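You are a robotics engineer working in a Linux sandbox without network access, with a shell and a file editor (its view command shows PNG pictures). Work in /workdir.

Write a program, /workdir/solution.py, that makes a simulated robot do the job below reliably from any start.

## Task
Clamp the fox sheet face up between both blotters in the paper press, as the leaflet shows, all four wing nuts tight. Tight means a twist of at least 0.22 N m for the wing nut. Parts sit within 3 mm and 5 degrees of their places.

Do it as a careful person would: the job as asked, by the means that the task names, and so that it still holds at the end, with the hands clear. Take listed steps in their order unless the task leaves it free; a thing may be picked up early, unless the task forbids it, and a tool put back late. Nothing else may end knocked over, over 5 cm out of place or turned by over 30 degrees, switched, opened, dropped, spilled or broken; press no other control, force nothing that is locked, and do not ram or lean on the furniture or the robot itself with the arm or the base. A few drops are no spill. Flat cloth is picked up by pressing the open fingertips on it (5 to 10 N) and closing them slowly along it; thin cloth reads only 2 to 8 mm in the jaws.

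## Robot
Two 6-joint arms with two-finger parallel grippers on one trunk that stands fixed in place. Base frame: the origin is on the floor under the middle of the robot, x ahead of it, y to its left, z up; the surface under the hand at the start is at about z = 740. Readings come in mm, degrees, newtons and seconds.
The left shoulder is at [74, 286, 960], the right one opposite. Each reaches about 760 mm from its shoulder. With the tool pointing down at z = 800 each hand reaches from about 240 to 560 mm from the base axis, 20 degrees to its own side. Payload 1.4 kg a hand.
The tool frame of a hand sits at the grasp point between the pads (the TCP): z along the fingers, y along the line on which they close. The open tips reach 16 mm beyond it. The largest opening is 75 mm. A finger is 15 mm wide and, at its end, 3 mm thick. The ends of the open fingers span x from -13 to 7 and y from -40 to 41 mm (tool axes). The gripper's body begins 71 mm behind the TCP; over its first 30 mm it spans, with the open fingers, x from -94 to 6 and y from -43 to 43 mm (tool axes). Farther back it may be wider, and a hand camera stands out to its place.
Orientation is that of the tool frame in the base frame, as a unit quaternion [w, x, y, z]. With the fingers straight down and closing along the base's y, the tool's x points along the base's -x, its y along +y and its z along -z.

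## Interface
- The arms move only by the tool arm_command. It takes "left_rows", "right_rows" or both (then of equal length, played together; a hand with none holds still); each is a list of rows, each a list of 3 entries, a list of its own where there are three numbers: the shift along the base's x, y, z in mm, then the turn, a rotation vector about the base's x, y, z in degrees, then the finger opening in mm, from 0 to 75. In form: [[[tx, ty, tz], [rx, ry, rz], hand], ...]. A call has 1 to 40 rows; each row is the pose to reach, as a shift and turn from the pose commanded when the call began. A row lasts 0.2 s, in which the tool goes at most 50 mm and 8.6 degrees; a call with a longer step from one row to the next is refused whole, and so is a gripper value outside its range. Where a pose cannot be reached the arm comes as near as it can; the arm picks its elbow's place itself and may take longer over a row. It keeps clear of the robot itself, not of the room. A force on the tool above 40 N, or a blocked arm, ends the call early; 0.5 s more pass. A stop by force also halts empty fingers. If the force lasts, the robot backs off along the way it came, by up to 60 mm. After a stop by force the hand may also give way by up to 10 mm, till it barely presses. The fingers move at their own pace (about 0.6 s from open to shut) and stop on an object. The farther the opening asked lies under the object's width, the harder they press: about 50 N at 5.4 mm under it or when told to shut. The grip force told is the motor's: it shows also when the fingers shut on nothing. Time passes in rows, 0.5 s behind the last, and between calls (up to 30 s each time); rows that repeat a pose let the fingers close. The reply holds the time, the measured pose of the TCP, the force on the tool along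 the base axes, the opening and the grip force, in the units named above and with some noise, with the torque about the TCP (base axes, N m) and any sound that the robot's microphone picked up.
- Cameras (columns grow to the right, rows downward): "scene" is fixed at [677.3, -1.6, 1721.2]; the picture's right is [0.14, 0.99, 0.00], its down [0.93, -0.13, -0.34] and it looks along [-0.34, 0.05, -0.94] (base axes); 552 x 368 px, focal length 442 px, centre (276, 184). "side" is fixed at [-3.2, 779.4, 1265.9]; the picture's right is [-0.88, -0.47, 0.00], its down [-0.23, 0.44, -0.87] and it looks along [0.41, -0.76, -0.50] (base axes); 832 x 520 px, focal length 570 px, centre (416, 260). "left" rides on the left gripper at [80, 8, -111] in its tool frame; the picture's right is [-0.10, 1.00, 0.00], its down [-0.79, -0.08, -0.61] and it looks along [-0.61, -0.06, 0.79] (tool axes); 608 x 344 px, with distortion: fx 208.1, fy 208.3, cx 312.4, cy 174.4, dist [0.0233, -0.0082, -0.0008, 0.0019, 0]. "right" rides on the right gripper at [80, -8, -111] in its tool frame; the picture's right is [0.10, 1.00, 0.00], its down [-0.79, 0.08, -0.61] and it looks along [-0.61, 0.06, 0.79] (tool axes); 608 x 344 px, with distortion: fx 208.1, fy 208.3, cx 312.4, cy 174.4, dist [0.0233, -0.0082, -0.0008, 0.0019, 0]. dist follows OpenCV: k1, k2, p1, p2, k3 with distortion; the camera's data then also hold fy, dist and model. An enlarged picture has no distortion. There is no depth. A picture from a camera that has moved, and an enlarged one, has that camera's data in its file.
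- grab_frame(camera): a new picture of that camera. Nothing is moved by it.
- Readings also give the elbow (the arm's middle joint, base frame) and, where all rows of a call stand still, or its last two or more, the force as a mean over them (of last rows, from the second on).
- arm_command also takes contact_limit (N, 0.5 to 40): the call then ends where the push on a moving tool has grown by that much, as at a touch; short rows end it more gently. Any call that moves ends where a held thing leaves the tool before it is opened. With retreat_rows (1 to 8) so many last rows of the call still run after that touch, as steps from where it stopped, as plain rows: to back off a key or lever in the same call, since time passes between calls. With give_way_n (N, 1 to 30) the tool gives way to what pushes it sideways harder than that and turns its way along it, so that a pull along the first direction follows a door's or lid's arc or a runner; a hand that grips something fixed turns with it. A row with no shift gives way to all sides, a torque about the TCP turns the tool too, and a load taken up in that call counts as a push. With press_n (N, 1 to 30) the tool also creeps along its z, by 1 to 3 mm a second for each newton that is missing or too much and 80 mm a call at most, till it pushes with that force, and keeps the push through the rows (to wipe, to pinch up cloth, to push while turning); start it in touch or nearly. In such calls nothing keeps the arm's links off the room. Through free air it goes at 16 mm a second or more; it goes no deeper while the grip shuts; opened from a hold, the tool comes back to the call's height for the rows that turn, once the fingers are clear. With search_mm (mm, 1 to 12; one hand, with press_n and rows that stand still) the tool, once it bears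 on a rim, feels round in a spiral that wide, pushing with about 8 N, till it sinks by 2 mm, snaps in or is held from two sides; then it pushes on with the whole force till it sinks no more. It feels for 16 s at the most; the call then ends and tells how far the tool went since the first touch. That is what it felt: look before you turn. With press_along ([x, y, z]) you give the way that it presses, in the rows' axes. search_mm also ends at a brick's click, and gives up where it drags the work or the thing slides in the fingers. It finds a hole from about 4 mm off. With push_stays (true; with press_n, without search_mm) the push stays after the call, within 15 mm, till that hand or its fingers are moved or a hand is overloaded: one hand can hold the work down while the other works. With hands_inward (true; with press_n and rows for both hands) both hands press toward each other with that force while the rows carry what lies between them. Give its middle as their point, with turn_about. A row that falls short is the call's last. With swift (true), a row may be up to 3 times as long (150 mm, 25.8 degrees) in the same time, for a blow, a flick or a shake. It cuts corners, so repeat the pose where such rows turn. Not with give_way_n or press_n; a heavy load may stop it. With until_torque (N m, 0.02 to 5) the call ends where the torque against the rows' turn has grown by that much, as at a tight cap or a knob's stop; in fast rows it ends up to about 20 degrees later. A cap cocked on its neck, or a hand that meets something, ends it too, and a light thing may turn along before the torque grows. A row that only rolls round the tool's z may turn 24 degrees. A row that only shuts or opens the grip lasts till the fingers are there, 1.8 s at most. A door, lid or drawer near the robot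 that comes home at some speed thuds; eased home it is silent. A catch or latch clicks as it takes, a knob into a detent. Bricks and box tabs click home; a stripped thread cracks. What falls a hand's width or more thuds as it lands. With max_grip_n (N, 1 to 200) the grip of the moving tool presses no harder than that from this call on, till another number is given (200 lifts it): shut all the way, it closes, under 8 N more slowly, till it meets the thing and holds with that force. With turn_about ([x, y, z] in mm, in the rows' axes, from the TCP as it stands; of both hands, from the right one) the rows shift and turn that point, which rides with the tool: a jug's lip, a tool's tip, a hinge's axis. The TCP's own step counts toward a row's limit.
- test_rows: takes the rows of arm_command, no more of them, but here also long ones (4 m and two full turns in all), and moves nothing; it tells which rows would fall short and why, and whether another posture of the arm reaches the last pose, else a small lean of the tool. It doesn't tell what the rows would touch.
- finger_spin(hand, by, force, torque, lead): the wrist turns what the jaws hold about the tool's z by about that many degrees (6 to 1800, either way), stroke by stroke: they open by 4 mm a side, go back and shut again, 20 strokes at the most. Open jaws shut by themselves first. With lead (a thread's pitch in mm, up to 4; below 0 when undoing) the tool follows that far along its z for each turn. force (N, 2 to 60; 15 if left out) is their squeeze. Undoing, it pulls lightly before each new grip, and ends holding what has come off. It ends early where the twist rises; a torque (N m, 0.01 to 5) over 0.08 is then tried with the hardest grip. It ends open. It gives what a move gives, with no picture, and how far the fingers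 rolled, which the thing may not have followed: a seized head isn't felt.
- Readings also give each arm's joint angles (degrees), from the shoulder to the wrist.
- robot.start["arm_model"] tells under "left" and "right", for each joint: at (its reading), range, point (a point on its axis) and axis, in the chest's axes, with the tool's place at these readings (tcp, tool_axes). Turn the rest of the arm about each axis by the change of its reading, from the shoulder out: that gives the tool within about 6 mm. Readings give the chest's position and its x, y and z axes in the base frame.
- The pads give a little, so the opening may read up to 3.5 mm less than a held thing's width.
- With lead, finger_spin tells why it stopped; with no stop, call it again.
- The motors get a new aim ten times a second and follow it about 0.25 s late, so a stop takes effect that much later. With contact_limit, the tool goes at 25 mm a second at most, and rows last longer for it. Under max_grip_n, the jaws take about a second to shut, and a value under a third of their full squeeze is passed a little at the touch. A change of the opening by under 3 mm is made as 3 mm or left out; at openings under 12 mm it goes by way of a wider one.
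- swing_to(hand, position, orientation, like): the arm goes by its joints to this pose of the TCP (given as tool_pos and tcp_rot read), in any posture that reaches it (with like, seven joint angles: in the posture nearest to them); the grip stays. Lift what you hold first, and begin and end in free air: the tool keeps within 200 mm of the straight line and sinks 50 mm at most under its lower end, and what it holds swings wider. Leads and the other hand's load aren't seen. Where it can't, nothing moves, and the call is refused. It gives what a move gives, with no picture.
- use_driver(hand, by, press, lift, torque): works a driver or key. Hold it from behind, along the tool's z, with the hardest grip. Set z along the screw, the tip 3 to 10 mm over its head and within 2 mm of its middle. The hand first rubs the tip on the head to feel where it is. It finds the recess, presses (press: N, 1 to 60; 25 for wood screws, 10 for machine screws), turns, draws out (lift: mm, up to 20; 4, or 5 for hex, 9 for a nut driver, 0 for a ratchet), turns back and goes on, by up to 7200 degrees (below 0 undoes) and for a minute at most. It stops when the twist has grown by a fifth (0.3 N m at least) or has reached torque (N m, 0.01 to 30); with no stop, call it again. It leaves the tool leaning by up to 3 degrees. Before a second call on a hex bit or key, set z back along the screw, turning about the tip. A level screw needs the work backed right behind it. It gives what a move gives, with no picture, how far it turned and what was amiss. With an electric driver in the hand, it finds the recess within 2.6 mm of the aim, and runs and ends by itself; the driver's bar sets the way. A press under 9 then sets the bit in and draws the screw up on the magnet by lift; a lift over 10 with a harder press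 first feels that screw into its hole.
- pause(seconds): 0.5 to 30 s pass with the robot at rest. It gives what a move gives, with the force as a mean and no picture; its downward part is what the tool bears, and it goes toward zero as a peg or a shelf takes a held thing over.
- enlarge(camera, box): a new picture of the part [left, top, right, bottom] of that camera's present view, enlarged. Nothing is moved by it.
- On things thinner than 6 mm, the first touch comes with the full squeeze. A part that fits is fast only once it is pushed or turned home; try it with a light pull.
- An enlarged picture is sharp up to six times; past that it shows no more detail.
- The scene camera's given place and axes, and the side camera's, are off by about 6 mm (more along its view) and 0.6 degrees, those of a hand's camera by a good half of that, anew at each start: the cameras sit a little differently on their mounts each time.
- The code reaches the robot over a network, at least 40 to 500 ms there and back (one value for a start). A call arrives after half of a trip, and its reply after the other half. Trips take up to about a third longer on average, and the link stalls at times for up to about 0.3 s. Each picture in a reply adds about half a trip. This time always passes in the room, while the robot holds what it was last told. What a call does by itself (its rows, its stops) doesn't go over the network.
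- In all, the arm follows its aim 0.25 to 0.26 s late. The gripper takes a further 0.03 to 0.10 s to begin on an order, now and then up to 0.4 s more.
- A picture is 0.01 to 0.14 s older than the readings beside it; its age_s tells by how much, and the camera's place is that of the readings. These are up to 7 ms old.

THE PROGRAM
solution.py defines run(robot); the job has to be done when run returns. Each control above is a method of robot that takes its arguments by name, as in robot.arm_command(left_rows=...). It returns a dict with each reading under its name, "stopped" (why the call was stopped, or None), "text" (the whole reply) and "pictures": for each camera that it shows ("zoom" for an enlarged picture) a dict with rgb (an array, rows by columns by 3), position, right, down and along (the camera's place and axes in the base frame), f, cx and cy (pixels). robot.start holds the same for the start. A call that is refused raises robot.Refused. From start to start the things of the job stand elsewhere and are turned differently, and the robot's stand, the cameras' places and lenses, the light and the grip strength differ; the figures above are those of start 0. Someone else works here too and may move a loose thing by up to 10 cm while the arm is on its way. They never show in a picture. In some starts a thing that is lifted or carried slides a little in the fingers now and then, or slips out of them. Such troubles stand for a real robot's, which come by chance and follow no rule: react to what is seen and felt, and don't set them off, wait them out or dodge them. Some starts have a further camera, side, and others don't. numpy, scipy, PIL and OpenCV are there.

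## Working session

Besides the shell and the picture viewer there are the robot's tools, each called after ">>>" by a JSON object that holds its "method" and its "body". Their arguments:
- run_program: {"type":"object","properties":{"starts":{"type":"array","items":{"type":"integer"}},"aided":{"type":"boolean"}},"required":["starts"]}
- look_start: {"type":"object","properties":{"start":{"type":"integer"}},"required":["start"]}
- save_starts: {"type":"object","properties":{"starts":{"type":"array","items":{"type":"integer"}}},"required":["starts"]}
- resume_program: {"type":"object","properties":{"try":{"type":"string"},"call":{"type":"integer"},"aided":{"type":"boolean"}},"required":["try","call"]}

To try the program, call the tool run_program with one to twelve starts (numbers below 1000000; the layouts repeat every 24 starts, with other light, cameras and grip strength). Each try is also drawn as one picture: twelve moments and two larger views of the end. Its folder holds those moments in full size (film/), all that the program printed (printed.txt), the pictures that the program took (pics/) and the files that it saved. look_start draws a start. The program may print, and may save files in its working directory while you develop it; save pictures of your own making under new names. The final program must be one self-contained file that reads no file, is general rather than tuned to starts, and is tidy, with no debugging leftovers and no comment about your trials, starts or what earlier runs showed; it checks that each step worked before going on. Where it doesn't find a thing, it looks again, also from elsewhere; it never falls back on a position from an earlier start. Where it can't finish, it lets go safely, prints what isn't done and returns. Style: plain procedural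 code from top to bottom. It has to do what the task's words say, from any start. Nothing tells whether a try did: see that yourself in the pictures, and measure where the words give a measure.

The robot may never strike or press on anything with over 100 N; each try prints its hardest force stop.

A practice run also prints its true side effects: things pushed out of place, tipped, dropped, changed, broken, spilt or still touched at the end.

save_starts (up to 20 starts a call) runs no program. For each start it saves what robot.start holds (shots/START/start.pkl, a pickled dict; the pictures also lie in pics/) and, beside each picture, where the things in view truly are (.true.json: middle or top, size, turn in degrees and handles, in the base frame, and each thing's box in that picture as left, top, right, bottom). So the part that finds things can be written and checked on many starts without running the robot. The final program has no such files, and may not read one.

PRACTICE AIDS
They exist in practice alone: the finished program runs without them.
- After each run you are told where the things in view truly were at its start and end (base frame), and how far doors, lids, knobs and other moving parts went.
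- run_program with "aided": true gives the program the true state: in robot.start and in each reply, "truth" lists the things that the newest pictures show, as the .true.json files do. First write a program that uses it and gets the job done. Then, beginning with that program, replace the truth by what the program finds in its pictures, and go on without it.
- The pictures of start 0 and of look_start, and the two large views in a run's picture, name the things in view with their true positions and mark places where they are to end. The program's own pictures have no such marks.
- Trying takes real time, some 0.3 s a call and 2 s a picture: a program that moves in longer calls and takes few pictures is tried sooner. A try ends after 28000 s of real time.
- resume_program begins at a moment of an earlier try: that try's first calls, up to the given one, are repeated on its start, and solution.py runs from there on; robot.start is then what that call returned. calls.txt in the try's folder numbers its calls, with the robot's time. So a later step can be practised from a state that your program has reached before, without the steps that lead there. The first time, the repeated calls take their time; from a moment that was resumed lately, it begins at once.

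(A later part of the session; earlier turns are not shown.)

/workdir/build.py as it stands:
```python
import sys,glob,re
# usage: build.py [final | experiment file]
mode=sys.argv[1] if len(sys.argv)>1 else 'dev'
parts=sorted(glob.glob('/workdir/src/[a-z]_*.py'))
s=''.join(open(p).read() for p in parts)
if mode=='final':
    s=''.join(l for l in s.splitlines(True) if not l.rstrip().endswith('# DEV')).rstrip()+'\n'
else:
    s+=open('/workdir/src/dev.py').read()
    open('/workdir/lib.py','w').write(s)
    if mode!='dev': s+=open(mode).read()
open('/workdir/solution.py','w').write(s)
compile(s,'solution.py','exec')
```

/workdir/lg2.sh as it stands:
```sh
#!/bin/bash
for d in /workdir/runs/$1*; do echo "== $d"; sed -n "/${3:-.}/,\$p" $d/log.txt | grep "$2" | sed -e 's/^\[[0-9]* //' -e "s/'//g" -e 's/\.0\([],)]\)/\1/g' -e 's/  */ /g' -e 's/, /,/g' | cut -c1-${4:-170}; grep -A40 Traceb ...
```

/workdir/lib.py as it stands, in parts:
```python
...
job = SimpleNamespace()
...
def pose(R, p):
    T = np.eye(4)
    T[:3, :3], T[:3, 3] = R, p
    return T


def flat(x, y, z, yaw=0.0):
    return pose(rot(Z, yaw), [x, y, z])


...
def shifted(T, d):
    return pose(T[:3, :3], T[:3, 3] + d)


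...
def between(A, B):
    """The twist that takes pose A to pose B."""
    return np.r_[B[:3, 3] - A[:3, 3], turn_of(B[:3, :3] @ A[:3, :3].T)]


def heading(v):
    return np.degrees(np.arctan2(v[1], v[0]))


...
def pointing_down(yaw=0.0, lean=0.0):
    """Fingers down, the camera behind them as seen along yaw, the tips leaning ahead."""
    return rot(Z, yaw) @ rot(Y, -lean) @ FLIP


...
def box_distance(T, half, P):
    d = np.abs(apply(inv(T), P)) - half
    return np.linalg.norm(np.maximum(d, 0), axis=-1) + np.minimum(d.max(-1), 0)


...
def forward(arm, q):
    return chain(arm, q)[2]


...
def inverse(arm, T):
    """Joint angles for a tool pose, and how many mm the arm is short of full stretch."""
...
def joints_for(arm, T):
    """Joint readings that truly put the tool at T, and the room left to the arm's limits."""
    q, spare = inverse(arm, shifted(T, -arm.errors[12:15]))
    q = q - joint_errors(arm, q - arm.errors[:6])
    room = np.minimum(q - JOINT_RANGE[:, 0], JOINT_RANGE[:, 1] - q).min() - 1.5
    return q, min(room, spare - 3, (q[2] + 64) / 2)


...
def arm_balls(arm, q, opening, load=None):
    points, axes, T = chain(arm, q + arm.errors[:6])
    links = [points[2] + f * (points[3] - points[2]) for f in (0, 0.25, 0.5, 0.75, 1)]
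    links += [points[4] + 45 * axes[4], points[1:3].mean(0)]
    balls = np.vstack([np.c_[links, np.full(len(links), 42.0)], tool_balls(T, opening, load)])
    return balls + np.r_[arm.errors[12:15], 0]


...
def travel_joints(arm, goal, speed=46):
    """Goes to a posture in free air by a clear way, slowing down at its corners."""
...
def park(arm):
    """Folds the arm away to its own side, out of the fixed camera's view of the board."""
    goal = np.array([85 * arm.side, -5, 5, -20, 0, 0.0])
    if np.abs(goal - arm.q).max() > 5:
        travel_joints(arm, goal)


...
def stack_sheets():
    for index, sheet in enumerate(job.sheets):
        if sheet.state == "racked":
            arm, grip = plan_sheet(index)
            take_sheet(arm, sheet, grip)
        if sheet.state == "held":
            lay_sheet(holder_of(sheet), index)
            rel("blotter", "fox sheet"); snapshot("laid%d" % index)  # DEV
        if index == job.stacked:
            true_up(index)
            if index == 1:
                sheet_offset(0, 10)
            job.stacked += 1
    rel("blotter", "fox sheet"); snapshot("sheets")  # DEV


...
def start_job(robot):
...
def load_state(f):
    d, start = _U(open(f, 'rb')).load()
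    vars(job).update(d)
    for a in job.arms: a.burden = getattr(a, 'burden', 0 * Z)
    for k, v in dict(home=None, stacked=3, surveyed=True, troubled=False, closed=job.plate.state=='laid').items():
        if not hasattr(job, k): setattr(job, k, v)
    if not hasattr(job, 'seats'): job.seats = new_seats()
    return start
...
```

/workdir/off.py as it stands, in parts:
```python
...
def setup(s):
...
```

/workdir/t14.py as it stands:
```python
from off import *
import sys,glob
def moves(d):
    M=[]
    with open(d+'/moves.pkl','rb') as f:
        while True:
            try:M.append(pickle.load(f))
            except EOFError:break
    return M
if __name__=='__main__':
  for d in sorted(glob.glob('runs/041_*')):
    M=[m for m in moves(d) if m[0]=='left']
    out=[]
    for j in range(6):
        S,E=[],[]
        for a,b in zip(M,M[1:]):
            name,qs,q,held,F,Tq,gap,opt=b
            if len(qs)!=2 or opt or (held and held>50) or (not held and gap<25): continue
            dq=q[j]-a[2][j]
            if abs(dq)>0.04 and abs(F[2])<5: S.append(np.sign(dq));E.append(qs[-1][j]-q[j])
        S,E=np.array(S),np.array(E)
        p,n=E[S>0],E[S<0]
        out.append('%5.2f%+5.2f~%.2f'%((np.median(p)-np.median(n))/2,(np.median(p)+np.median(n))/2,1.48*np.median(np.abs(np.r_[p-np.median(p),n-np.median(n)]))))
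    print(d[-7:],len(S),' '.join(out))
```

View /workdir/pics/m.png

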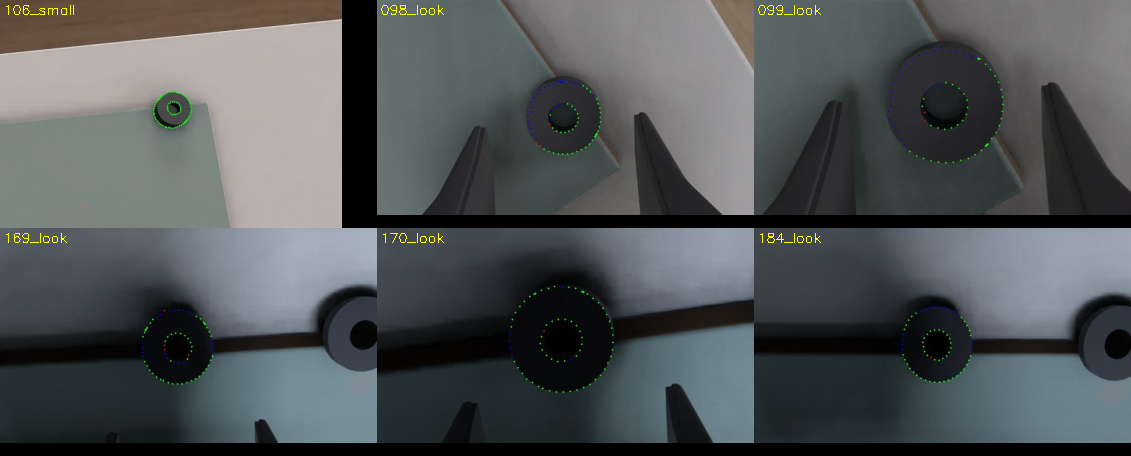

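```bash
cd /workdir && sed -n '/#414\] MOVE/,/#426\] TROUBLE/p' runs/041_start11/log.txt | cut -c1-260; grep -ah ">>" runs/04[0-4]*/log.txt | sed -e 's/^[^>]*>> //' -e 's/[0-9.]\+/N/g' | cut -c1-200 | sort | uniq -c | sort -rn | head -20; python3 - <<'E'
from t14 import *
load_state('runs/041_start11/state_trouble426.pkl')
a=job.arms[0];print(a.q,inverse(a,a.command)[0],forward(a,a.q)[:3],a.errors[:6])
E
```

```text
[687 #414] MOVE left [267.31  35.59 749.33] 34.57 180 17 -19 [387.38 304.55 768.18]
[692 #416] 169_look [ 2.18 -3.56  3.38 -2.1   0.36 -4.18] 0.68
[694 #417]    >> arm_command left hand out of reach, approached as far as the arm can: row 2 (row 2: the arm would meet the robot's body; short by 5.0 mm and 2.0 degrees)
[700 #423] settle gave up [ 2.1  -1.16 -3.55  0.08 -0.14 -1.58]
[700 #424] 170_look [ 0.61 -1.26  0.21 -1.34 -5.61 -3.38] 0.85
[702 #425]    >> arm_command left hand out of reach, approached as far as the arm can: row 1 (row 1: the arm would meet the robot's body; short by 4.0 mm and 0.0 degrees)
[703 #426]    >> arm_command left hand out of reach, approached as far as the arm can: row 1 (row 1: the arm would meet the robot's body; short by 3.0 mm and 0.0 degrees)
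[703 #426] bear 26.31 [-0.1 -0.3 -0.7]
[703 #426] down [-2.46  2.39 26.31  0.04  0.13  5.88] [-0.1 -0.3 -0.7]
[703 #426] TROUBLE put_washers Trouble('the fingers did not get down beside the part')
     55 arm_command stopped in row N (left hand): the torque grew by the amount asked; the commanded pose is now the measured one
      4 arm_command left hand out of reach, approached as far as the arm can: row N (row N: the arm would meet the robot's body; short by N mm and N degrees)
      2 arm_command stopped in row N (right hand): the held thing left the tool; the commanded pose is now the measured one
      1 arm_command stopped in row N (left hand): the held thing left the tool; the commanded pose is now the measured one
      1 arm_command heard: thud | stopped in row N (left hand): the held thing left the tool; the commanded pose is now the measured one
[-52.98  22.84  32.7  -68.08  14.55  46.96] [-52.68  29.69  35.22 -77.44  12.99  40.53] [[ -0.94   0.08   0.33 269.7 ]
 [  0.07   1.    -0.02  39.7 ]
 [ -0.33   0.01  -0.94 791.5 ]] [ 0.67  0.3   0.18  0.83 -1.77  1.11]
```

```bash
cd /workdir && cat > exp12.py <<'E'
def run(robot):
    start_job(robot); job.surveyed=True
    global obstacles
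    obstacles=lambda:{"t":(flat(750,0,700),(500,1200,40))}
    for a in job.arms[::-1]: park(a)
    rng=np.random.default_rng(int(robot.start['left_tool_pos'][0]*10)); D=[]
    for arm in job.arms:
        travel_joints(arm,joints_for(arm,pose(pointing_down(-20*arm.side),[380,150*arm.side,900]))[0])
        n=0
        while n<(220 if arm.side>0 else 100):
            p=np.array([rng.uniform(170,330),arm.side*rng.uniform(-150,330),rng.uniform(752,800)])
            T=pose(pointing_down(heading(p-arm.root)+rng.uniform(-115,115),rng.uniform(-25,44)),p)
            q,room=joints_for(arm,T)
            if room<3: continue
            B=arm_balls(arm,q,40); d=(np.hypot(B[:,0],B[:,1])-B[:,3]).min()
            if d>190: continue
            n+=1
            rows=[]
            for U in (shifted(T,[90,0,0]),T):
                e=between(arm.command,U); rows.append([e[:3].tolist(),e[3:].tolist(),40])
            try: r=robot.test_rows(**{arm.name+'_rows':rows})['text']
            except robot.Refused as e: r='REF '+str(e)
            D.append((arm.name,T,q,r))
        park(arm)
    pickle.dump(D,open('D.pkl','wb'))
E
python3 build.py exp12.py
```

```text
(no output)
```

>>> {"method": "run_program", "body": {"starts": [11]}}

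```text
start 11: the program ran to its end; ended at 140 s after 326 calls; force stops 0; side effects: none; picture: runs/045_start11/film.png
truly, at the start (base frame, mm): press base middle [458.0, 0.0, 776.0], turned -90.0 degrees; blotter middle [483.0, -258.0, 815.0], turned 90.0 degrees; fox sheet middle [483.0, -211.0, 805.0], turned -90.0 degrees; blotter middle [483.0, -308.0, 815.0], turned 90.0 degrees; press plate middle [470.0, 355.0, 767.0], turned 163.0 degrees; spacer washer middle [340.0, 150.0, 752.0], turned 110.0 degrees; spacer washer middle [274.0, 48.0, 750.0], turned -38.0 degrees; spacer washer middle [497.0, 171.0, 752.0], turned 154.0 degrees; spacer washer middle [273.0, 106.0, 750.0], turned 154.0 degrees; wing nut middle [326.0, -160.0, 758.0], turned 160.0 degrees; wing nut middle [326.0, -222.0, 758.0], turned 175.0 degrees; wing nut middle [320.0, -295.0, 756.0], turned -64.0 degrees; wing nut middle [326.0, -346.0, 758.0], turned -155.0 degrees; sheet holder middle [483.0, -260.0, 762.0], turned -90.0 degrees; press drawing board middle [438.0, 0.0, 744.0], turned -90.0 degrees
truly, at the end (base frame, mm): press base middle [458.0, 0.0, 776.0], turned -90.0 degrees; blotter middle [483.0, -258.0, 815.0], turned 90.0 degrees; fox sheet middle [483.0, -211.0, 805.0], turned -90.0 degrees; blotter middle [483.0, -308.0, 815.0], turned 90.0 degrees; press plate middle [470.0, 355.0, 767.0], turned 163.0 degrees; spacer washer middle [340.0, 150.0, 752.0], turned 110.0 degrees; spacer washer middle [274.0, 48.0, 750.0], turned -38.0 degrees; spacer washer middle [497.0, 171.0, 752.0], turned 154.0 degrees; spacer washer middle [273.0, 106.0, 750.0], turned 154.0 degrees; wing nut middle [326.0, -160.0, 758.0], turned 160.0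 degrees; wing nut middle [326.0, -222.0, 758.0], turned 175.0 degrees; wing nut middle [320.0, -295.0, 756.0], turned -64.0 degrees; wing nut middle [326.0, -346.0, 758.0], turned -155.0 degrees
```

```bash
cd /workdir && cat > t19.py <<'E'
from off import *
import re,collections
setup(11)
D=pickle.load(open('runs/045_start11/D.pkl','rb'))
print(collections.Counter(re.sub(r'[\d.]+','N',r)[:170] for _,_,_,r in D).most_common(6))
A={a.name:a for a in job.arms}
bad=np.array(["robot's body" in r for *_,r in D])
Bs=[arm_balls(A[n],q,40) for n,T,q,r in D]
for name,f in (('cyl',lambda B:(np.hypot(B[:,0],B[:,1])-B[:,3]).min()),('x',lambda B:(B[:,0]-B[:,3]).min())):
    v=np.array([f(B) for B in Bs]); print(name,'bad',np.sort(v[bad]).round()[-12:],'ok',np.sort(v[~bad]).round()[:12])
best=[]
for hx in range(40,200,6):
  for hy in range(60,300,12):
    v=np.array([(box_distance(flat(0,0,800),(hx,hy,400),B[:-0 or None,:3])-B[:,3])[np.r_[0:6,7:len(B)]].min() for B in Bs])
    th=v[bad].max(); best.append(((v[~bad]<th).sum(),hx,hy,round(th)))
print(bad.sum(),sorted(best)[:8])
E
python3 t19.py
```

```text
[('every row is in reach', 108), ("left hand would fall short: row N (row N: the arm would meet the robot's body; short by N mm and N degrees; no clear posture reaches the last pose from here; it does with", 57), ("left hand would fall short: row N (row N: the arm would meet the robot's body; short by N mm and N degrees; no clear posture reaches the last pose from here)", 52), ("right hand would fall short: row N (row N: the arm would meet the robot's body; short by N mm and N degrees; no clear posture reaches the last pose from here; it does wit", 33), ("right hand would fall short: row N (row N: the arm would meet the robot's body; short by N mm and N degrees; no clear posture reaches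 the last pose from here)", 22), ("left hand would fall short: row N, N (row N: the arm would meet the robot's body; short by N mm and N degrees; no clear posture reaches the last pose from here)", 12)]
cyl bad [179. 180. 180. 181. 183. 184. 185. 185. 185. 186. 187. 188.] ok [ 74.  90. 103. 105. 111. 114. 116. 125. 127. 127. 128. 128.]
x bad [67. 67. 69. 70. 73. 73. 75. 75. 76. 78. 78. 78.] ok [43. 46. 52. 54. 54. 59. 60. 60. 60. 61. 61. 62.]
191 [(np.int64(82), 190, 276, -61), (np.int64(82), 190, 288, -61), (np.int64(85), 184, 264, -54), (np.int64(85), 184, 276, -55), (np.int64(85), 184, 288, -55), (np.int64(87), 178, 264, -49), (np.int64(87), 178, 276, -49), (np.int64(87), 178, 288, -49)]
```

```bash
cd /workdir && cat >> t19.py <<'E'
print('---')
Bs=[np.vstack([B[2:6],B[7:]]) for B in Bs]
best=[]
for zt in (800,850,900,1000,1200):
 for hx in range(60,200,10):
  for hy in range(60,340,20):
    v=np.array([(box_distance(flat(0,0,zt-400),(hx,hy,400),B[:,:3])-B[:,3]).min() for B in Bs])
    e=min(((v[~bad]<th).sum()+(v[bad]>=th).sum(),th) for th in range(-40,80,3)); best.append((int(e[0]),zt,hx,hy,e[1]))
print(sorted(best)[:8])
_,zt,hx,hy,th=sorted(best)[0]
v=np.array([(box_distance(flat(0,0,zt-400),(hx,hy,400),B[:,:3])-B[:,3]).min() for B in Bs])
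print(np.sort(v[bad]).round()[-25:],np.sort(v[~bad]).round()[:25])
E
python3 t19.py | sed -n '/---/,$p'
```

```text
---
[(23, 850, 170, 280, 2), (23, 850, 170, 300, 2), (23, 850, 170, 320, 2), (24, 850, 170, 260, 2), (25, 850, 170, 200, 2), (25, 850, 170, 220, 2), (25, 850, 170, 240, 2), (26, 850, 160, 240, 8)]
[-8. -7. -7. -7. -6. -5. -5. -5. -5. -4. -4. -3. -3. -3. -3. -2. -1.  0.  0.  0.  1.  4.  6.  8. 10.] [-41. -41. -21. -14. -13. -12. -10.  -7.  -7.  -6.  -6.  -6.  -5.  -4.  -3.  -3.  -2.  -0.   1.   3.   4.   4.   5.   6.   6.]
```

```bash
cd /workdir && ./lg2.sh 041 'TRUE\|slid \|TOW\|SLIDE\|snapshot laid\|snapshot plate' . 210 | grep -v "g nut" | sed -e 's/(asher[^)]*),\?//g' -e 's/otter,//g' -e 's/snapshot //' | awk '/^==/{p=($2~/start(18|6|5)$/)} p' | cut -c1-170
```

```text
== /workdir/runs/041_start18
#75] TRUE [508,150] -90.00 [([-2,0,-5],-2,0)]
#75] laid0
#95] slid [2.3,2.3,2.3,2.3,2.3,2.1,2.1,-0.3] [ 0.3 -0.3 -1.89]
#99] TRUE [508,150] -90.00 [([0,0,-5],-2,0)]
#119] TRUE [508,150] -90.00 [([-1,-1,-5],-1,0),(sheet,[-1,-1,-4],0,0)]
#119] laid1
#140] TRUE [508,150] -90.00 [([-1,-1,-5],-1,0),([1,13,-2],0,0),(sheet,[-1,-1,-4],0,0)]
#140] laid2
#152] slid [12.4,7.3,4.7,-2.1] [-4. -1.75 -5.13]
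#156] TRUE [508,150] -90.00 [([-1,-2,-5],-1,0),([-5,-3,-2],-6,0),(sheet,[-1,-1,-4],0,0)]
#170] slid [5.1,4.4,3.2,1.3,0.4] [-1.05 1.1 -6.36]
#174] TRUE [508,150] -90.00 [([-1,-1,-5],-1,0),([-2,1,-2],-6,0),(sheet,[-1,-1,-4],0,0)]
#176] TRUE [508,150] -90.00 [([-1,-1,-5],-1,0),([-2,1,-2],-6,0),(sheet,[-1,-1,-4],0,0)]
#205] TRUE [508,150] -90.00 [([-1,-1,-5],-1,0),([-2,1,-2],-6,0),(plate,[-1,0,18],0,0)]
#205] plate
#373] TOW left 1 [-110. 45. 0.] [-104.13 53.71 0. 0. 0. 4.88] 12.00
#391] TRUE [394,213] -83.00 [([0,-2,-5],-1,1),([0,-1,-2],-7,1),(plate,[1,-1,18],0,1)]
#427] TRUE [394,213] -83.00 [([0,-2,-5],-1,1),([0,-1,-2],-7,1),(plate,[1,-1,18],0,1),]
== /workdir/runs/041_start5
#76] TRUE [560,167] -91.00 [([-2,4,-5],-1,0),(sheet,[23,-175,29],70,90)]
#76] laid0
#90] slid [4.2,4.2,4.2,2.5,-2.2] [ 1.45 -1.7 -0.84]
#94] TRUE [560,167] -91.00 [([1,-1,-5],-2,0),(sheet,[23,-176,29],11,90)]
#116] slid [2.2,2.2,2.2,2.2,2.2,2.2,2.2,1.7,0.4] [ 0.7 0. -1.68]
#120] TRUE [560,167] -91.00 [([0,0,-5],-2,0),(sheet,[23,-176,29],13,90)]
#141] TRUE [560,167] -91.00 [([0,0,-5],-2,0),(sheet,[-3,2,-4],-2,0)]
#141] laid1
#155] slid [3.4,3.3,2.7,1,-0.7] [ 1. 0.25 -1.56]
#159] TRUE [560,167] -91.00 [([0,0,-5],-2,0),(sheet,[1,0,-4],-2,0)]
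#182] TRUE [560,167] -91.00 [([0,0,-5],-2,0),([-1,1,-2],-1,0),(sheet,[1,0,-4],-2,0)]
#182] laid2
#194] slid [2,2,2,-0.1] [ 0.65 0.55 -0.75]
#198] TRUE [560,167] -91.00 [([0,0,-5],-2,0),([0,0,-2],-1,0),(sheet,[1,0,-4],-2,0)]
#200] TRUE [560,167] -91.00 [([0,0,-5],-2,0),([0,0,-2],-1,0),(sheet,[1,0,-4],-2,0)]
#224] TRUE [560,167] -91.00 [([0,0,-5],-2,0),([1,0,-2],-1,0),(plate,[1,1,18],0,0)]
#224] plate
#452] TOW left 1 [-130. 90. 0.] [-128.07 92.53 0. 0. 0. 1.48] 12.00
#472] TRUE [429,265] -87.00 [([0,0,-5],-2,1),([1,0,-2],-1,1),(plate,[1,0,17],0,1)]
#600] TRUE [429,265] -87.00 [([0,0,-5],-2,1),([1,0,-2],-1,1),(plate,[1,0,17],0,1),]
== /workdir/runs/041_start6
#78] TRUE [508,0] -90.00 [([2,0,-5],1,0)]
#78] laid0
#104] slid [3,3,3,2.8,2.8,2.8,2.8,2.5,1.7,0.8,-1.1] [-0.85 2.05 0.69]
#108] TRUE [508,0] -90.00 [([-1,2,-5],1,0)]
#133] slid [2.3,2.4,2.3,2.2,2.2,2.1,1.7,0.5,0.5,-1.4] [ 2. -0.65 1.47]
#137] TRUE [508,0] -90.00 [([1,-1,-5],1,0)]
#155] slid [2.1,2.1,2,2,2,1.7,-0] [1.15 2. 0.57]
#159] TRUE [508,0] -90.00 [([0,2,-5],1,0)]
#183] slid [2.3,2.3,2.3,2.3,2.3,2.3,2.3,2.3,1.6,0.3] [0.4 0.15 1.59]
#187] TRUE [508,0] -90.00 [([0,0,-5],1,0)]
#208] TRUE [508,0] -90.00 [([0,0,-5],1,0),([27,-309,39],2,93),(sheet,[-1,-2,-4],0,0)]
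#208] laid1
#219] slid [1.3,1.3,0.3] [ 0.75 -0.6 -0.09]
#223] TRUE [508,0] -90.00 [([0,0,-5],1,0),([27,-309,39],2,93),(sheet,[1,0,-4],0,0)]
#247] TRUE [508,0] -90.00 [([0,0,-5],1,0),([3,1,-2],1,0),(sheet,[1,0,-4],0,0)]
#247] laid2
#268] slid [3.7,3.7,3.7,3.7,2.7,2.7,0.9,0.2] [ 0.55 -0.85 1.08]
#272] TRUE [508,0] -90.00 [([0,0,-5],1,0),([0,-1,-2],1,0),(sheet,[1,0,-4],0,0)]
#274] TRUE [508,0] -90.00 [([0,0,-5],1,0),([0,-1,-2],1,0),(sheet,[1,0,-4],0,0)]
#306] TRUE [508,0] -90.00 [(plate,[18,-6,48],1,0)]
#365] TRUE [509,0] -90.00 [([-1,0,-5],1,0),([0,-1,-2],1,0),(plate,[0,-1,18],0,0)]
#365] plate
#420] TOW left 1 [-90. 165. 0.] [-107.5 146.31 0. 0. 0. -11.91] 12.00
#439] TRUE [399,141] -105.00 [([-1,-1,-5],1,0),([0,-2,-2],1,0),(plate,[0,-2,18],0,0)]
#504] TRUE [399,141] -105.00 [([0,-1,-5],1,0),([0,-2,-2],1,0),(plate,[0,-2,18],0,0),]
#1259] SLIDE left [ 0.57 0. -0.82] [ 109.01 -139.9 0. 0. 0. 16.06]
#1279] TRUE [503,7] -97.00 [([0,0,-5],1,1),([0,-1,-2],1,1),(plate,[0,0,18],0,1)]
#1279] SLIDE left [ 0.57 0. -0.82] [ 4.81 -6.92 0. 0. 0. 7.49]
#1291] TRUE [499,-4] -92.00 [([0,0,-5],1,0),([0,-1,-2],1,0),(plate,[0,0,18],0,0)]
```

```bash
cd /workdir; ls; wc -l src/*.py; cat ed.py; cat build.py
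```

```text
ana1.py
ana2.py
ana3.py
ana4.py
build.py
cal1.pkl
cal1.py
cal2.py
col.py
e1.py
e2.py
ed.py
exp1.py
exp10.py
exp11.py
exp12.py
exp2.py
exp3.py
exp4.py
exp5.py
exp6.py
exp7.py
exp8.py
exp9.py
fing.py
fing2.py
lg.sh
lg2.sh
lib.py
map1.py
meas.py
meas2.py
meas3.py
mm.py
mont.py
off.py
old
pics
pk.sh
runs
shots
solution.py
src
start0
t1.py
t10.py
t11.py
t12.py
t13.py
t14.py
t15.py
t16.py
t17.py
t18.py
t19.py
t2.py
t3.py
t4.py
t5.py
t6.py
t7.py
t8.py
t9.py
t_cand.py
tab.py
   123 src/a_geom.py
   393 src/b_arm.py
   165 src/c_vis.py
   207 src/d_shapes.py
   107 src/dev.py
   306 src/e_survey.py
    74 src/f_cal.py
    90 src/g_grip.py
   258 src/h_sheets.py
   163 src/i_plate.py
   209 src/j_small.py
   180 src/k_nuts.py
   228 src/l_moving.py
   240 src/m_steps.py
  2743 total
import re
def sub(f,a,b,n=1):
    f='/workdir/src/'+f
    s=open(f).read(); assert a in s,(f,a); open(f,'w').write(s.replace(a,b) if n==0 else s.replace(a,b,n))
def func(f,name,new):
    f='/workdir/src/'+f
    s=open(f).read()
    m=re.search(r'^def %s\(.*?(?=^\n\n(?:def |# -|[A-Z_]+ = )|\Z)'%name,s,re.S|re.M); assert m,(f,name)
    tail=s[m.end():]
    new=new.strip('\n')
    open(f,'w').write(s[:m.start()]+(new+'\n'+(tail if tail else '\n\n') if new else tail[2:]))
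import sys,glob,re
# usage: build.py [final | experiment file]
mode=sys.argv[1] if len(sys.argv)>1 else 'dev'
parts=sorted(glob.glob('/workdir/src/[a-z]_*.py'))
s=''.join(open(p).read() for p in parts)
if mode=='final':
    s=''.join(l for l in s.splitlines(True) if not l.rstrip().endswith('# DEV')).rstrip()+'\n'
else:
    s+=open('/workdir/src/dev.py').read()
    open('/workdir/lib.py','w').write(s)
    if mode!='dev': s+=open(mode).read()
open('/workdir/solution.py','w').write(s)
compile(s,'solution.py','exec')
```

```bash
cd /workdir; cat src/a_geom.py src/b_arm.py
```

```text
"""Loads the paper press: blotter, fox sheet, blotter, plate, washers, wing nuts.

Lengths are in mm and angles in degrees. A pose is a 4 x 4 matrix. The fixed camera finds
the parts; each arm is calibrated against the outline on the press base, and its hand
camera guides every grasp and every insertion.
"""
import itertools
from types import SimpleNamespace

import cv2
import numpy as np
from scipy.optimize import least_squares
from scipy.spatial.transform import Rotation

X, Y, Z = np.eye(3)
FLIP = np.diag([-1.0, 1.0, -1.0])

# Heights; the board's top is taken as the datum and the arms are calibrated to it.
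TABLE_Z, BOARD_Z, BASE_Z = 740.0, 748.0, 770.5

# Half sizes and other dimensions of the parts.
BOARD = (160.0, 395.0)
PRESS = (118.0, 95.0)
OUTLINE = (85.7, 64.9)
STUDS = np.array([[98.0, 75, 0], [-98, 75, 0], [-98, -75, 0], [98, -75, 0]])
STUD_HEIGHT = 34.5
PLATE_THICK = 12.0
HANDLE, HANDLE_TOP = (50.0, 11.0), 38.0

job = SimpleNamespace()


class Trouble(Exception):
    """A step did not work."""


# ---------------------------------------------------------------- geometry

def rot(axis, degrees):
    return cv2.Rodrigues(np.radians(degrees) * np.asarray(axis, float))[0]


def turn_of(R):
    return Rotation.from_matrix(R).as_rotvec(degrees=True)


def unit(v):
    v = np.asarray(v, float)
    return v / (np.linalg.norm(v, axis=-1, keepdims=True) + 1e-12)


def pose(R, p):
    T = np.eye(4)
    T[:3, :3], T[:3, 3] = R, p
    return T


def flat(x, y, z, yaw=0.0):
    return pose(rot(Z, yaw), [x, y, z])


def inv(T):
    return pose(T[:3, :3].T, -T[:3, :3].T @ T[:3, 3])


def apply(T, P):
    return np.asarray(P, float) @ T[:3, :3].T + T[:3, 3]


def shifted(T, d):
    return pose(T[:3, :3], T[:3, 3] + d)


def twisted(T, d):
    """T shifted by d[:3] and turned about its own origin by the rotation vector d[3:]."""
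    return pose(rot(d[3:], 1) @ T[:3, :3], T[:3, 3] + d[:3])


def turned(T, point, axis, degrees):
    R = rot(axis, degrees)
    return pose(R @ T[:3, :3], point + R @ (T[:3, 3] - point))


def between(A, B):
    """The twist that takes pose A to pose B."""
    return np.r_[B[:3, 3] - A[:3, 3], turn_of(B[:3, :3] @ A[:3, :3].T)]


def heading(v):
    return np.degrees(np.arctan2(v[1], v[0]))


def wrap(degrees, period=360):
    return (degrees + period / 2) % period - period / 2


def tilt_of(T):
    return np.degrees(np.arccos(np.clip(T[2, 2], -1, 1)))


def levelled(T, z):
    return flat(T[0, 3], T[1, 3], z, heading(T[:3, 0]))


def pointing_down(yaw=0.0, lean=0.0):
    """Fingers down, the camera behind them as seen along yaw, the tips leaning ahead."""
    return rot(Z, yaw) @ rot(Y, -lean) @ FLIP


def ramp(x, low, high):
    return np.clip((x - low) / (high - low), 0, 1)


def box_distance(T, half, P):
    d = np.abs(apply(inv(T), P)) - half
    return np.linalg.norm(np.maximum(d, 0), axis=-1) + np.minimum(d.max(-1), 0)


def box_points(half, step):
    axes = [np.linspace(-h, h, int(2 * h / step) + 2) if h > 1.5 else [0.0] for h in half]
    return np.array(list(itertools.product(*axes)))


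# ---------------------------------------------------------------- arm model

JOINT_RANGE = np.array([[-148, 148], [-88, 118], [-88, 85], [-178, -2], [-88, 88], [-118, 118.0]])
UPPER_ARM, FOREARM, WRIST, HAND = 264.0, np.array([245.0, 0, 60]), 74.0, np.array([44.0, 0, 166.3])
FRICTION_BAND = np.array([0.19, 0.7, 0.45, 0.35, 0.34, 0.34])
GEAR_PLAY = 0.15
SOFTNESS = np.array([0.8, 0.8, 0.8, 5.7, 5.7, 5.7])
# Spread of the arm's errors: joint zeros, sag, place of the arm, mount of its camera.
ERROR_SPREAD = np.array([1, 1, 2, 3, 3, 2, 0.01, 0.1, 0.3, 0.5, 0.4, 0.01,
                         15, 15, 15, 4, 4, 4, 0.4, 0.4, 0.4])


def chain(arm, q):
    """Points on the joint axes, the axes and the tool pose for joint angles q."""
    R1 = rot(Z, q[0])
    R2, R3, R4 = (R1 @ rot(Y, pitch) for pitch in np.cumsum(q[1:4]))
    R5 = R4 @ rot(X, q[4])
    R6 = R5 @ rot(Z, q[5]) @ FLIP
    steps = [arm.root, R1 @ [20, 0, 0], R2[:, 2] * UPPER_ARM, R3 @ FOREARM, -R4[:, 2] * WRIST, 0 * Z]
    points = np.cumsum(steps, axis=0)
    axes = np.array([Z, R1[:, 1], R1[:, 1], R1[:, 1], R4[:, 0], R5[:, 2]])
    return points, axes, pose(R6, points[5] + R6 @ HAND)


def forward(arm, q):
    return chain(arm, q)[2]


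def levers(arm, q, point=0 * Z):
    """For each joint, how far a degree moves the point that lies at this offset from the TCP."""
    points, axes, T = chain(arm, q)
    return np.radians(np.cross(axes, T[:3, 3] + point - points))


def inverse(arm, T):
    """Joint angles for a tool pose, and how many mm the arm is short of full stretch."""
    wrist = T[:3, 3] - T[:3, :3] @ HAND - arm.root
    pan = heading(wrist)
    M = rot(Z, -pan) @ T[:3, :3] @ FLIP
    pitch, side, roll = np.degrees([np.arctan2(M[0, 2], M[2, 2]), np.arcsin(np.clip(-M[1, 2], -1, 1)),
                                    np.arctan2(M[1, 0], M[1, 1])])
    v = rot(Z, -pan) @ wrist - [20, 0, 0] + rot(Y, pitch)[:, 2] * WRIST
    span, fore = np.hypot(v[0], v[2]), np.linalg.norm(FOREARM)
    bend = np.arccos(np.clip((span ** 2 - UPPER_ARM ** 2 - fore ** 2) / (2 * UPPER_ARM * fore), -1, 1))
    lift = np.degrees(np.arctan2(v[0], v[2]) - np.arctan2(fore * np.sin(bend), UPPER_ARM + fore * np.cos(bend)))
    elbow = np.degrees(bend - np.arctan2(FOREARM[0], FOREARM[2]))
    return np.array([pan, lift, elbow, pitch - lift - elbow, side, roll]), UPPER_ARM + fore - span


def gravity_torques(arm, q):
    points, axes, T = chain(arm, q)
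    masses = [(1, 1.4, points[1:3].mean(0)), (2, 1.0, points[2:4].mean(0)), (4, 0.9, points[4]),
              (5, 0.7, points[4] + 85 * T[:3, 2])]
    torques = np.zeros(6)
    for joint, kg, centre in masses:
        torques[:joint + 1] += (np.cross(centre - points, -0.00981 * kg * Z) * axes).sum(1)[:joint + 1]
    return torques - [0, 7, 4, 0, 0, 0]


def load_torques(arm, q):
    """The joint torques from the burden, the force that is expected on the tool."""
    return np.degrees(levers(arm, q)) @ arm.burden / 1000 if arm.burden.any() else np.zeros(6)


def joint_errors(arm, q):
    return arm.errors[:6] + arm.errors[6:12] * (gravity_torques(arm, q) + load_torques(arm, q))


def true_pose(arm, q, play=0.0):
    return shifted(forward(arm, q + joint_errors(arm, q) + play * np.eye(6)[0]), arm.errors[12:15])


def joints_for(arm, T):
    """Joint readings that truly put the tool at T, and the room left to the arm's limits."""
    q, spare = inverse(arm, shifted(T, -arm.errors[12:15]))
    q = q - joint_errors(arm, q - arm.errors[:6])
    room = np.minimum(q - JOINT_RANGE[:, 0], JOINT_RANGE[:, 1] - q).min() - 1.5
    return q, min(room, spare - 3, (q[2] + 64) / 2)


def tool_pose(arm):
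    return true_pose(arm, arm.q, arm.play)


def camera_mount(arm):
    return twisted(arm.mount, arm.errors[15:])


def read_pose(reading, name):
    w, x, y, z = reading[name + "_tcp_rot"]
    return pose(Rotation.from_quat([x, y, z, w]).as_matrix(), reading[name + "_tool_pos"])


def read_joints(arm, reading):
    """The joint angles, from their own readings and the finer one of the tool's position."""
    signs = [-arm.side, 1, 1, 1, arm.side, arm.side]
    q = (np.delete(reading[arm.name + "_joint angles"], 2) - [0, 0, 90, 90, 90, 0]) * signs
    L = levers(arm, q)
    return q + L @ np.linalg.solve(L.T @ L + 4 * np.eye(3), reading[arm.name + "_tool_pos"] - forward(arm, q)[:3, 3])


def make_arm(name):
    start = job.robot.start
    first_axis = start["arm_model"][name]["point"][0]
    T = read_pose(start, name)
    arm = SimpleNamespace(name=name, side=1 if name == "left" else -1, command=T, errors=np.zeros(21),
                          root=np.add(start["chest position"], [first_axis[0], first_axis[1], 0]),
                          mount=inv(T) @ camera_pose(start["pictures"][name]), play=0.0,
                          opening=75.0, held=None, hold=None, load=None, burden=0 * Z, sag=np.zeros(6),
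                          adrift=False, calibrated=False)
    arm.q = read_joints(arm, start)
    return arm


def note(reply):
    """Takes over the readings of a reply."""
    for arm in job.arms:
        if arm.name + "_tool_pos" in reply:
            q = read_joints(arm, reply)
            arm.play = np.clip(arm.play - (q[0] - arm.q[0]), -GEAR_PLAY, GEAR_PLAY)
            arm.q = q
            arm.gap = reply[arm.name + "_finger_gap"]
            arm.force = np.array(reply.get(arm.name + "_mean force", reply[arm.name + "_wrist_force"]))
            arm.torque = np.array(reply[arm.name + "_wrist_torque"])
    return reply


# ---------------------------------------------------------------- clearance

def hand_balls(opening):
    """Balls (x, y, z, radius) that fill the hand, in tool axes."""
    finger = [(4, 1.5, 14, 2), (-3, 1.5, 14, 2), (3, 2.5, 5, 3), (-11, 2.5, 4, 3), (2, 3.5, -6, 4),
              (-19, 3.5, -6, 4), (0, 6, -20, 6), (-16, 6, -20, 6), (-32, 5, -20, 6), (-4, 10, -38, 10),
              (-26, 10, -38, 10), (-48, 9, -40, 9), (-6, 16, -57, 12), (-34, 16, -57, 12),
              (-62, 16, -57, 12), (-86, 16, -57, 11)]
    balls = [(x, s * (y + opening / 2), z, r) for x, y, z, r in finger for s in (1, -1)]
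    balls += [(x, y, -78, 12) for x in (-5, -32, -60, -86) for y in (-32, 0, 32)]
    balls += [(-44, 0, z, 31) for z in (-105, -135)] + [(-44, 0, -170, 40), (-84, 0, -100, 16)]
    balls += [(x, 0, -124, 10) for x in (10, 35, 60)] + [(87, 0, -121, 20)]
    return np.array(balls, float)


def tool_balls(T, opening, load=None):
    balls = hand_balls(opening)
    if load is not None:
        balls = np.vstack([balls, load])
    return np.c_[apply(T, balls[:, :3]), balls[:, 3]]


def arm_balls(arm, q, opening, load=None):
    points, axes, T = chain(arm, q + arm.errors[:6])
    links = [points[2] + f * (points[3] - points[2]) for f in (0, 0.25, 0.5, 0.75, 1)]
    links += [points[4] + 45 * axes[4], points[1:3].mean(0)]
    balls = np.vstack([np.c_[links, np.full(len(links), 42.0)], tool_balls(T, opening, load)])
    return balls + np.r_[arm.errors[12:15], 0]


def clearances(balls, skip=()):
    """For each thing of the room, the least distance to it from the balls."""
    return np.array([(box_distance(T, half, balls[..., :3]) - balls[..., 3]).min(-1)
                     for name, (T, half) in obstacles().items() if not name.startswith(tuple(skip))])


def clearance(balls, skip=()):
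    return clearances(balls, skip).min()


def arms_apart(arm, balls):
    other = job.arms[arm is job.arms[0]]
    theirs = arm_balls(other, other.q, other.opening, other.load)[::2]
    ours = balls.reshape(-1, 4)[::3]
    return (np.linalg.norm(ours[:, None, :3] - theirs[:, :3], axis=2) - ours[:, 3:] - theirs[:, 3]).min()


def posture_ok(arm, T, opening, margin, skip=(), load=None):
    q, room = joints_for(arm, T)
    return room > 0 and clearance(arm_balls(arm, q, opening, load), skip) > margin


def leg_clear(arm, qa, qb, margin):
    """Whether the joints can go straight from qa to qb; less room is asked to things close to the ends."""
    for degrees in (12, 1.5):
        steps = int(np.abs((qb - qa) * [1.5, 1.5, 1.2, 1, 1, 0.6]).max() / degrees) + 2
        balls = np.array([arm_balls(arm, q, arm.opening, arm.load) for q in np.linspace(qa, qb, steps)])
        room = clearances(balls)
        if (room.min(1) < np.minimum(margin, room[:, [0, -1]].min(1) - 1)).any() or arms_apart(arm, balls) < 25:
            return False
    return True


def plan(arm, goal, margin=22):
    """Joint waypoints from the present posture to the goal that keep clear of the room."""
    def raised(q, height, back):
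        T = true_pose(arm, q)
        inward = unit((arm.root - T[:3, 3]) * [1, 1, 0])
        high = joints_for(arm, shifted(T, height * Z + back * inward))[0]
        return np.clip(high, JOINT_RANGE[:, 0] + [4, 4, 26, 4, 4, 4], JOINT_RANGE[:, 1] - 4)

    lifts = [(0, 0), (35, 0), (80, 10), (140, 30), (210, 60)]
    pairs = sorted(itertools.product(lifts, lifts), key=lambda p: p[0][0] + p[1][0])
    routes = [[raised(arm.q, *a)] * (a[0] > 0) + [raised(goal, *b)] * (b[0] > 0) for a, b in pairs]
    for a, b in pairs:
        first, last = raised(arm.q, *a), raised(goal, *b)
        for folded in ([5, -5, -85], [-10, 0, -75]):
            middle = (first + last) / 2
            middle[1:4] = folded
            routes.append([first, middle, last])
    known = {}
    ends = clearances(np.array([arm_balls(arm, q, arm.opening, arm.load) for q in (arm.q, goal)]))
    for route in routes:
        points = [arm.q] + route + [goal]
        room = clearances(np.array([arm_balls(arm, q, arm.opening, arm.load) for q in points]))
        if (room.min(1) < np.minimum(margin, ends.min(1) - 1)).any():
            continue
        for qa, qb in zip(points, points[1:]):
            key = (qa.tobytes(), qb.tobytes())
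            if key not in known:
                known[key] = leg_clear(arm, qa, qb, margin)
            if not known[key]:
                break
        else:
            return points[1:]
    if margin > 8:
        return plan(arm, goal, margin / 2)
    raise Trouble("no clear way for the %s arm" % arm.name)


# ---------------------------------------------------------------- motion

def send(arm, commands, opening=None, **options):
    """Plays commanded tool poses as rows and returns the last reply."""
    if opening is not None:
        arm.opening = float(np.clip(opening, 0, 75))
    for first in range(0, len(commands), 40):
        part = commands[first:first + 40]
        steps = [between(arm.command, T) for T in part]
        rows = [[d[:3].tolist(), d[3:].tolist(), arm.opening] for d in steps]
        reply = note(job.robot.arm_command(**{arm.name + "_rows": rows}, **options))
        record(arm, [arm.command] + part, options)  # DEV
        arm.command = part[-1]
        if reply["stopped"]:
            arm.command, arm.adrift = forward(arm, arm.q), True
            break
    return reply


def joint_rows(arm, waypoints, speed, start=None):
    """Commanded poses along joint waypoints at up to speed mm a row, eased at both ends."""
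    points = [inverse(arm, arm.command)[0] if start is None else start] + list(waypoints)
    fine = [points[0]]
    for qa, qb in zip(points, points[1:]):
        count = int(np.abs(qb - qa).max() / 2) + 1
        fine += [qa + (qb - qa) * (i + 1) / count for i in range(count)]
    poses = [forward(arm, q) for q in fine]
    steps = np.array([between(A, B) for A, B in zip(poses, poses[1:])])
    cost = np.maximum(np.linalg.norm(steps[:, :3], axis=1) / speed,
                      np.linalg.norm(steps[:, 3:], axis=1) / min(8.0, speed / 3))
    along = np.r_[0, np.cumsum(cost + 1e-9)]
    count = int(along[-1]) + 1
    pace = np.r_[0.5, np.ones(count - 1), 0.5] if count > 2 else np.ones(count)
    marks = np.cumsum(pace) / pace.sum() * along[-1]
    return [forward(arm, np.array([np.interp(m, along, joint) for joint in np.transpose(fine)])) for m in marks]


def against_friction(arm, goal, start):
    """The joint command that ends at the goal readings although the joints drag."""
    command = goal + arm.sag + FRICTION_BAND * np.clip((goal - start) / 0.12, -1, 1) - SOFTNESS * load_torques(arm, goal)
    return np.clip(command, JOINT_RANGE[:, 0] + 0.3, JOINT_RANGE[:, 1] - 0.3)


def goal_joints(arm, T):
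    q, room = joints_for(arm, T)
    if room < -30:
        raise Trouble("out of the %s arm's reach" % arm.name)
    q[0] -= np.clip(arm.play - 3 * (q[0] - arm.play - arm.q[0]), -GEAR_PLAY, GEAR_PLAY)
    return q


def checked(reply):
    if reply["stopped"]:
        raise Trouble("the arm was stopped: " + reply["stopped"])
    return reply


def regain(arm):
    """After a stopped call the commanded pose is not known exactly; this sets it anew, in free air."""
    if arm.adrift:
        T = forward(arm, arm.q)
        x, y, z, w = Rotation.from_matrix(T[:3, :3]).as_quat()
        note(job.robot.swing_to(hand=arm.name, position=T[:3, 3].tolist(), orientation=[w, x, y, z]))
        arm.command, arm.adrift = T, False


def travel_joints(arm, goal, speed=46):
    """Goes to a posture in free air by a clear way, slowing down at its corners."""
    regain(arm)
    route, rows = plan(arm, goal), []
    route = [against_friction(arm, end, start) for start, end in zip([arm.q] + route, route)]
    for start, end in zip([None] + route, route):
        rows += joint_rows(arm, [end], speed, start)
    return checked(send(arm, rows))


def travel(arm, T, opening=None, speed=46):
    """Takes the tool to a pose in free air, with the other arm folded away."""
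    if opening is not None and abs(opening - arm.opening) > 2:
        arm.opening = opening
    park(job.arms[arm is job.arms[0]])
    return travel_joints(arm, goal_joints(arm, T), speed)


def glide_route(arm, poses):
    """Joint commands that take the tool along straight lines through the poses."""
    route, here, q = [], tool_pose(arm), arm.q
    for T in poses:
        d = between(here, T)
        count = int(max(np.linalg.norm(d[:3]) / 8, np.linalg.norm(d[3:]) / 4)) + 1
        for i in range(count):
            goal = goal_joints(arm, twisted(here, d * (i + 1) / count))
            route.append(against_friction(arm, goal, q))
            q = goal
        here = T
    return route


def glide(arm, *poses, opening=None, speed=20, **options):
    return send(arm, joint_rows(arm, glide_route(arm, poses), speed), opening, **options)


def wrist_step(arm, shift):
    """The change of the wrist's joints that shifts the tool so in the level."""
    L = levers(arm, arm.q + arm.errors[:6], 10 * tool_pose(arm)[:3, 2])[3:5, :2]
    return np.r_[0, 0, 0, np.linalg.solve(L @ L.T + 0.3 * np.eye(2), L @ shift), 0]


def settle(arm, T, within=0.8, tries=6):
    """Corrects the command until the readings put the tool at T; the wrist takes up the last bit."""
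    for _ in range(tries):
        off = between(tool_pose(arm), T)
        aside, close = np.hypot(*off[:2]), abs(off[2]) < 1 + within and np.linalg.norm(off[3:]) < 1.4
        if close and aside < within:
            return
        goal = goal_joints(arm, T)
        if close and aside < 3:
            goal = arm.q + wrist_step(arm, off[:2])
        moving = np.abs(goal - arm.q) > 0.05
        command = np.where(moving, against_friction(arm, goal, arm.q), inverse(arm, arm.command)[0])
        checked(send(arm, joint_rows(arm, [command], 20)))
        limit = 0.4 + np.linalg.norm(arm.burden) / 3
        arm.sag = np.clip(arm.sag + 0.3 * (goal - arm.q) * moving, -limit, limit)
    log("settle gave up", between(tool_pose(arm), T))  # DEV


def trim(arm, miss):
    """Takes up with the wrist alone the level miss that the function tells; the other joints rest in their friction."""
    leads, each = np.outer([0, 0.3, -0.3], np.ones(6)), np.arange(6)
    for _ in range(8):
        log("trim", miss())  # DEV
        step = -wrist_step(arm, miss())
        way = (np.sign(step) * (np.abs(step) > [1, 1, 1, 0.11, 0.14, 1])).astype(int)
        if not way.any():
            return
        goal = arm.q + step * np.abs(way)
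        checked(send(arm, [forward(arm, goal + leads[way, each] - SOFTNESS * load_torques(arm, goal))] * 2))
        leads[way, each] += 0.7 * (goal - arm.q) * np.abs(way)


def dip(arm, depth):
    """Lowers the tool by the shoulder alone, which keeps it on a known arc however the joints stick."""
    turn = FRICTION_BAND[1] - depth / levers(arm, arm.q + arm.errors[:6])[1, 2]
    rest = arm.q - SOFTNESS * load_torques(arm, arm.q)
    return checked(send(arm, [forward(arm, rest + np.eye(6)[1] * a) for a in np.linspace(0, turn, int(depth / 2.5) + 3)]))


def dip_way(arm):
    """How the tool moves for each mm that it dips."""
    way = levers(arm, arm.q + arm.errors[:6])[1]
    return -way / way[2]


def fingers(arm, opening, force=200):
    """Opens or shuts the fingers and returns the gap."""
    send(arm, [arm.command], opening, max_grip_n=force)
    return arm.gap


def park(arm):
    """Folds the arm away to its own side, out of the fixed camera's view of the board."""
    goal = np.array([85 * arm.side, -5, 5, -20, 0, 0.0])
    if np.abs(goal - arm.q).max() > 5:
        travel_joints(arm, goal)
```

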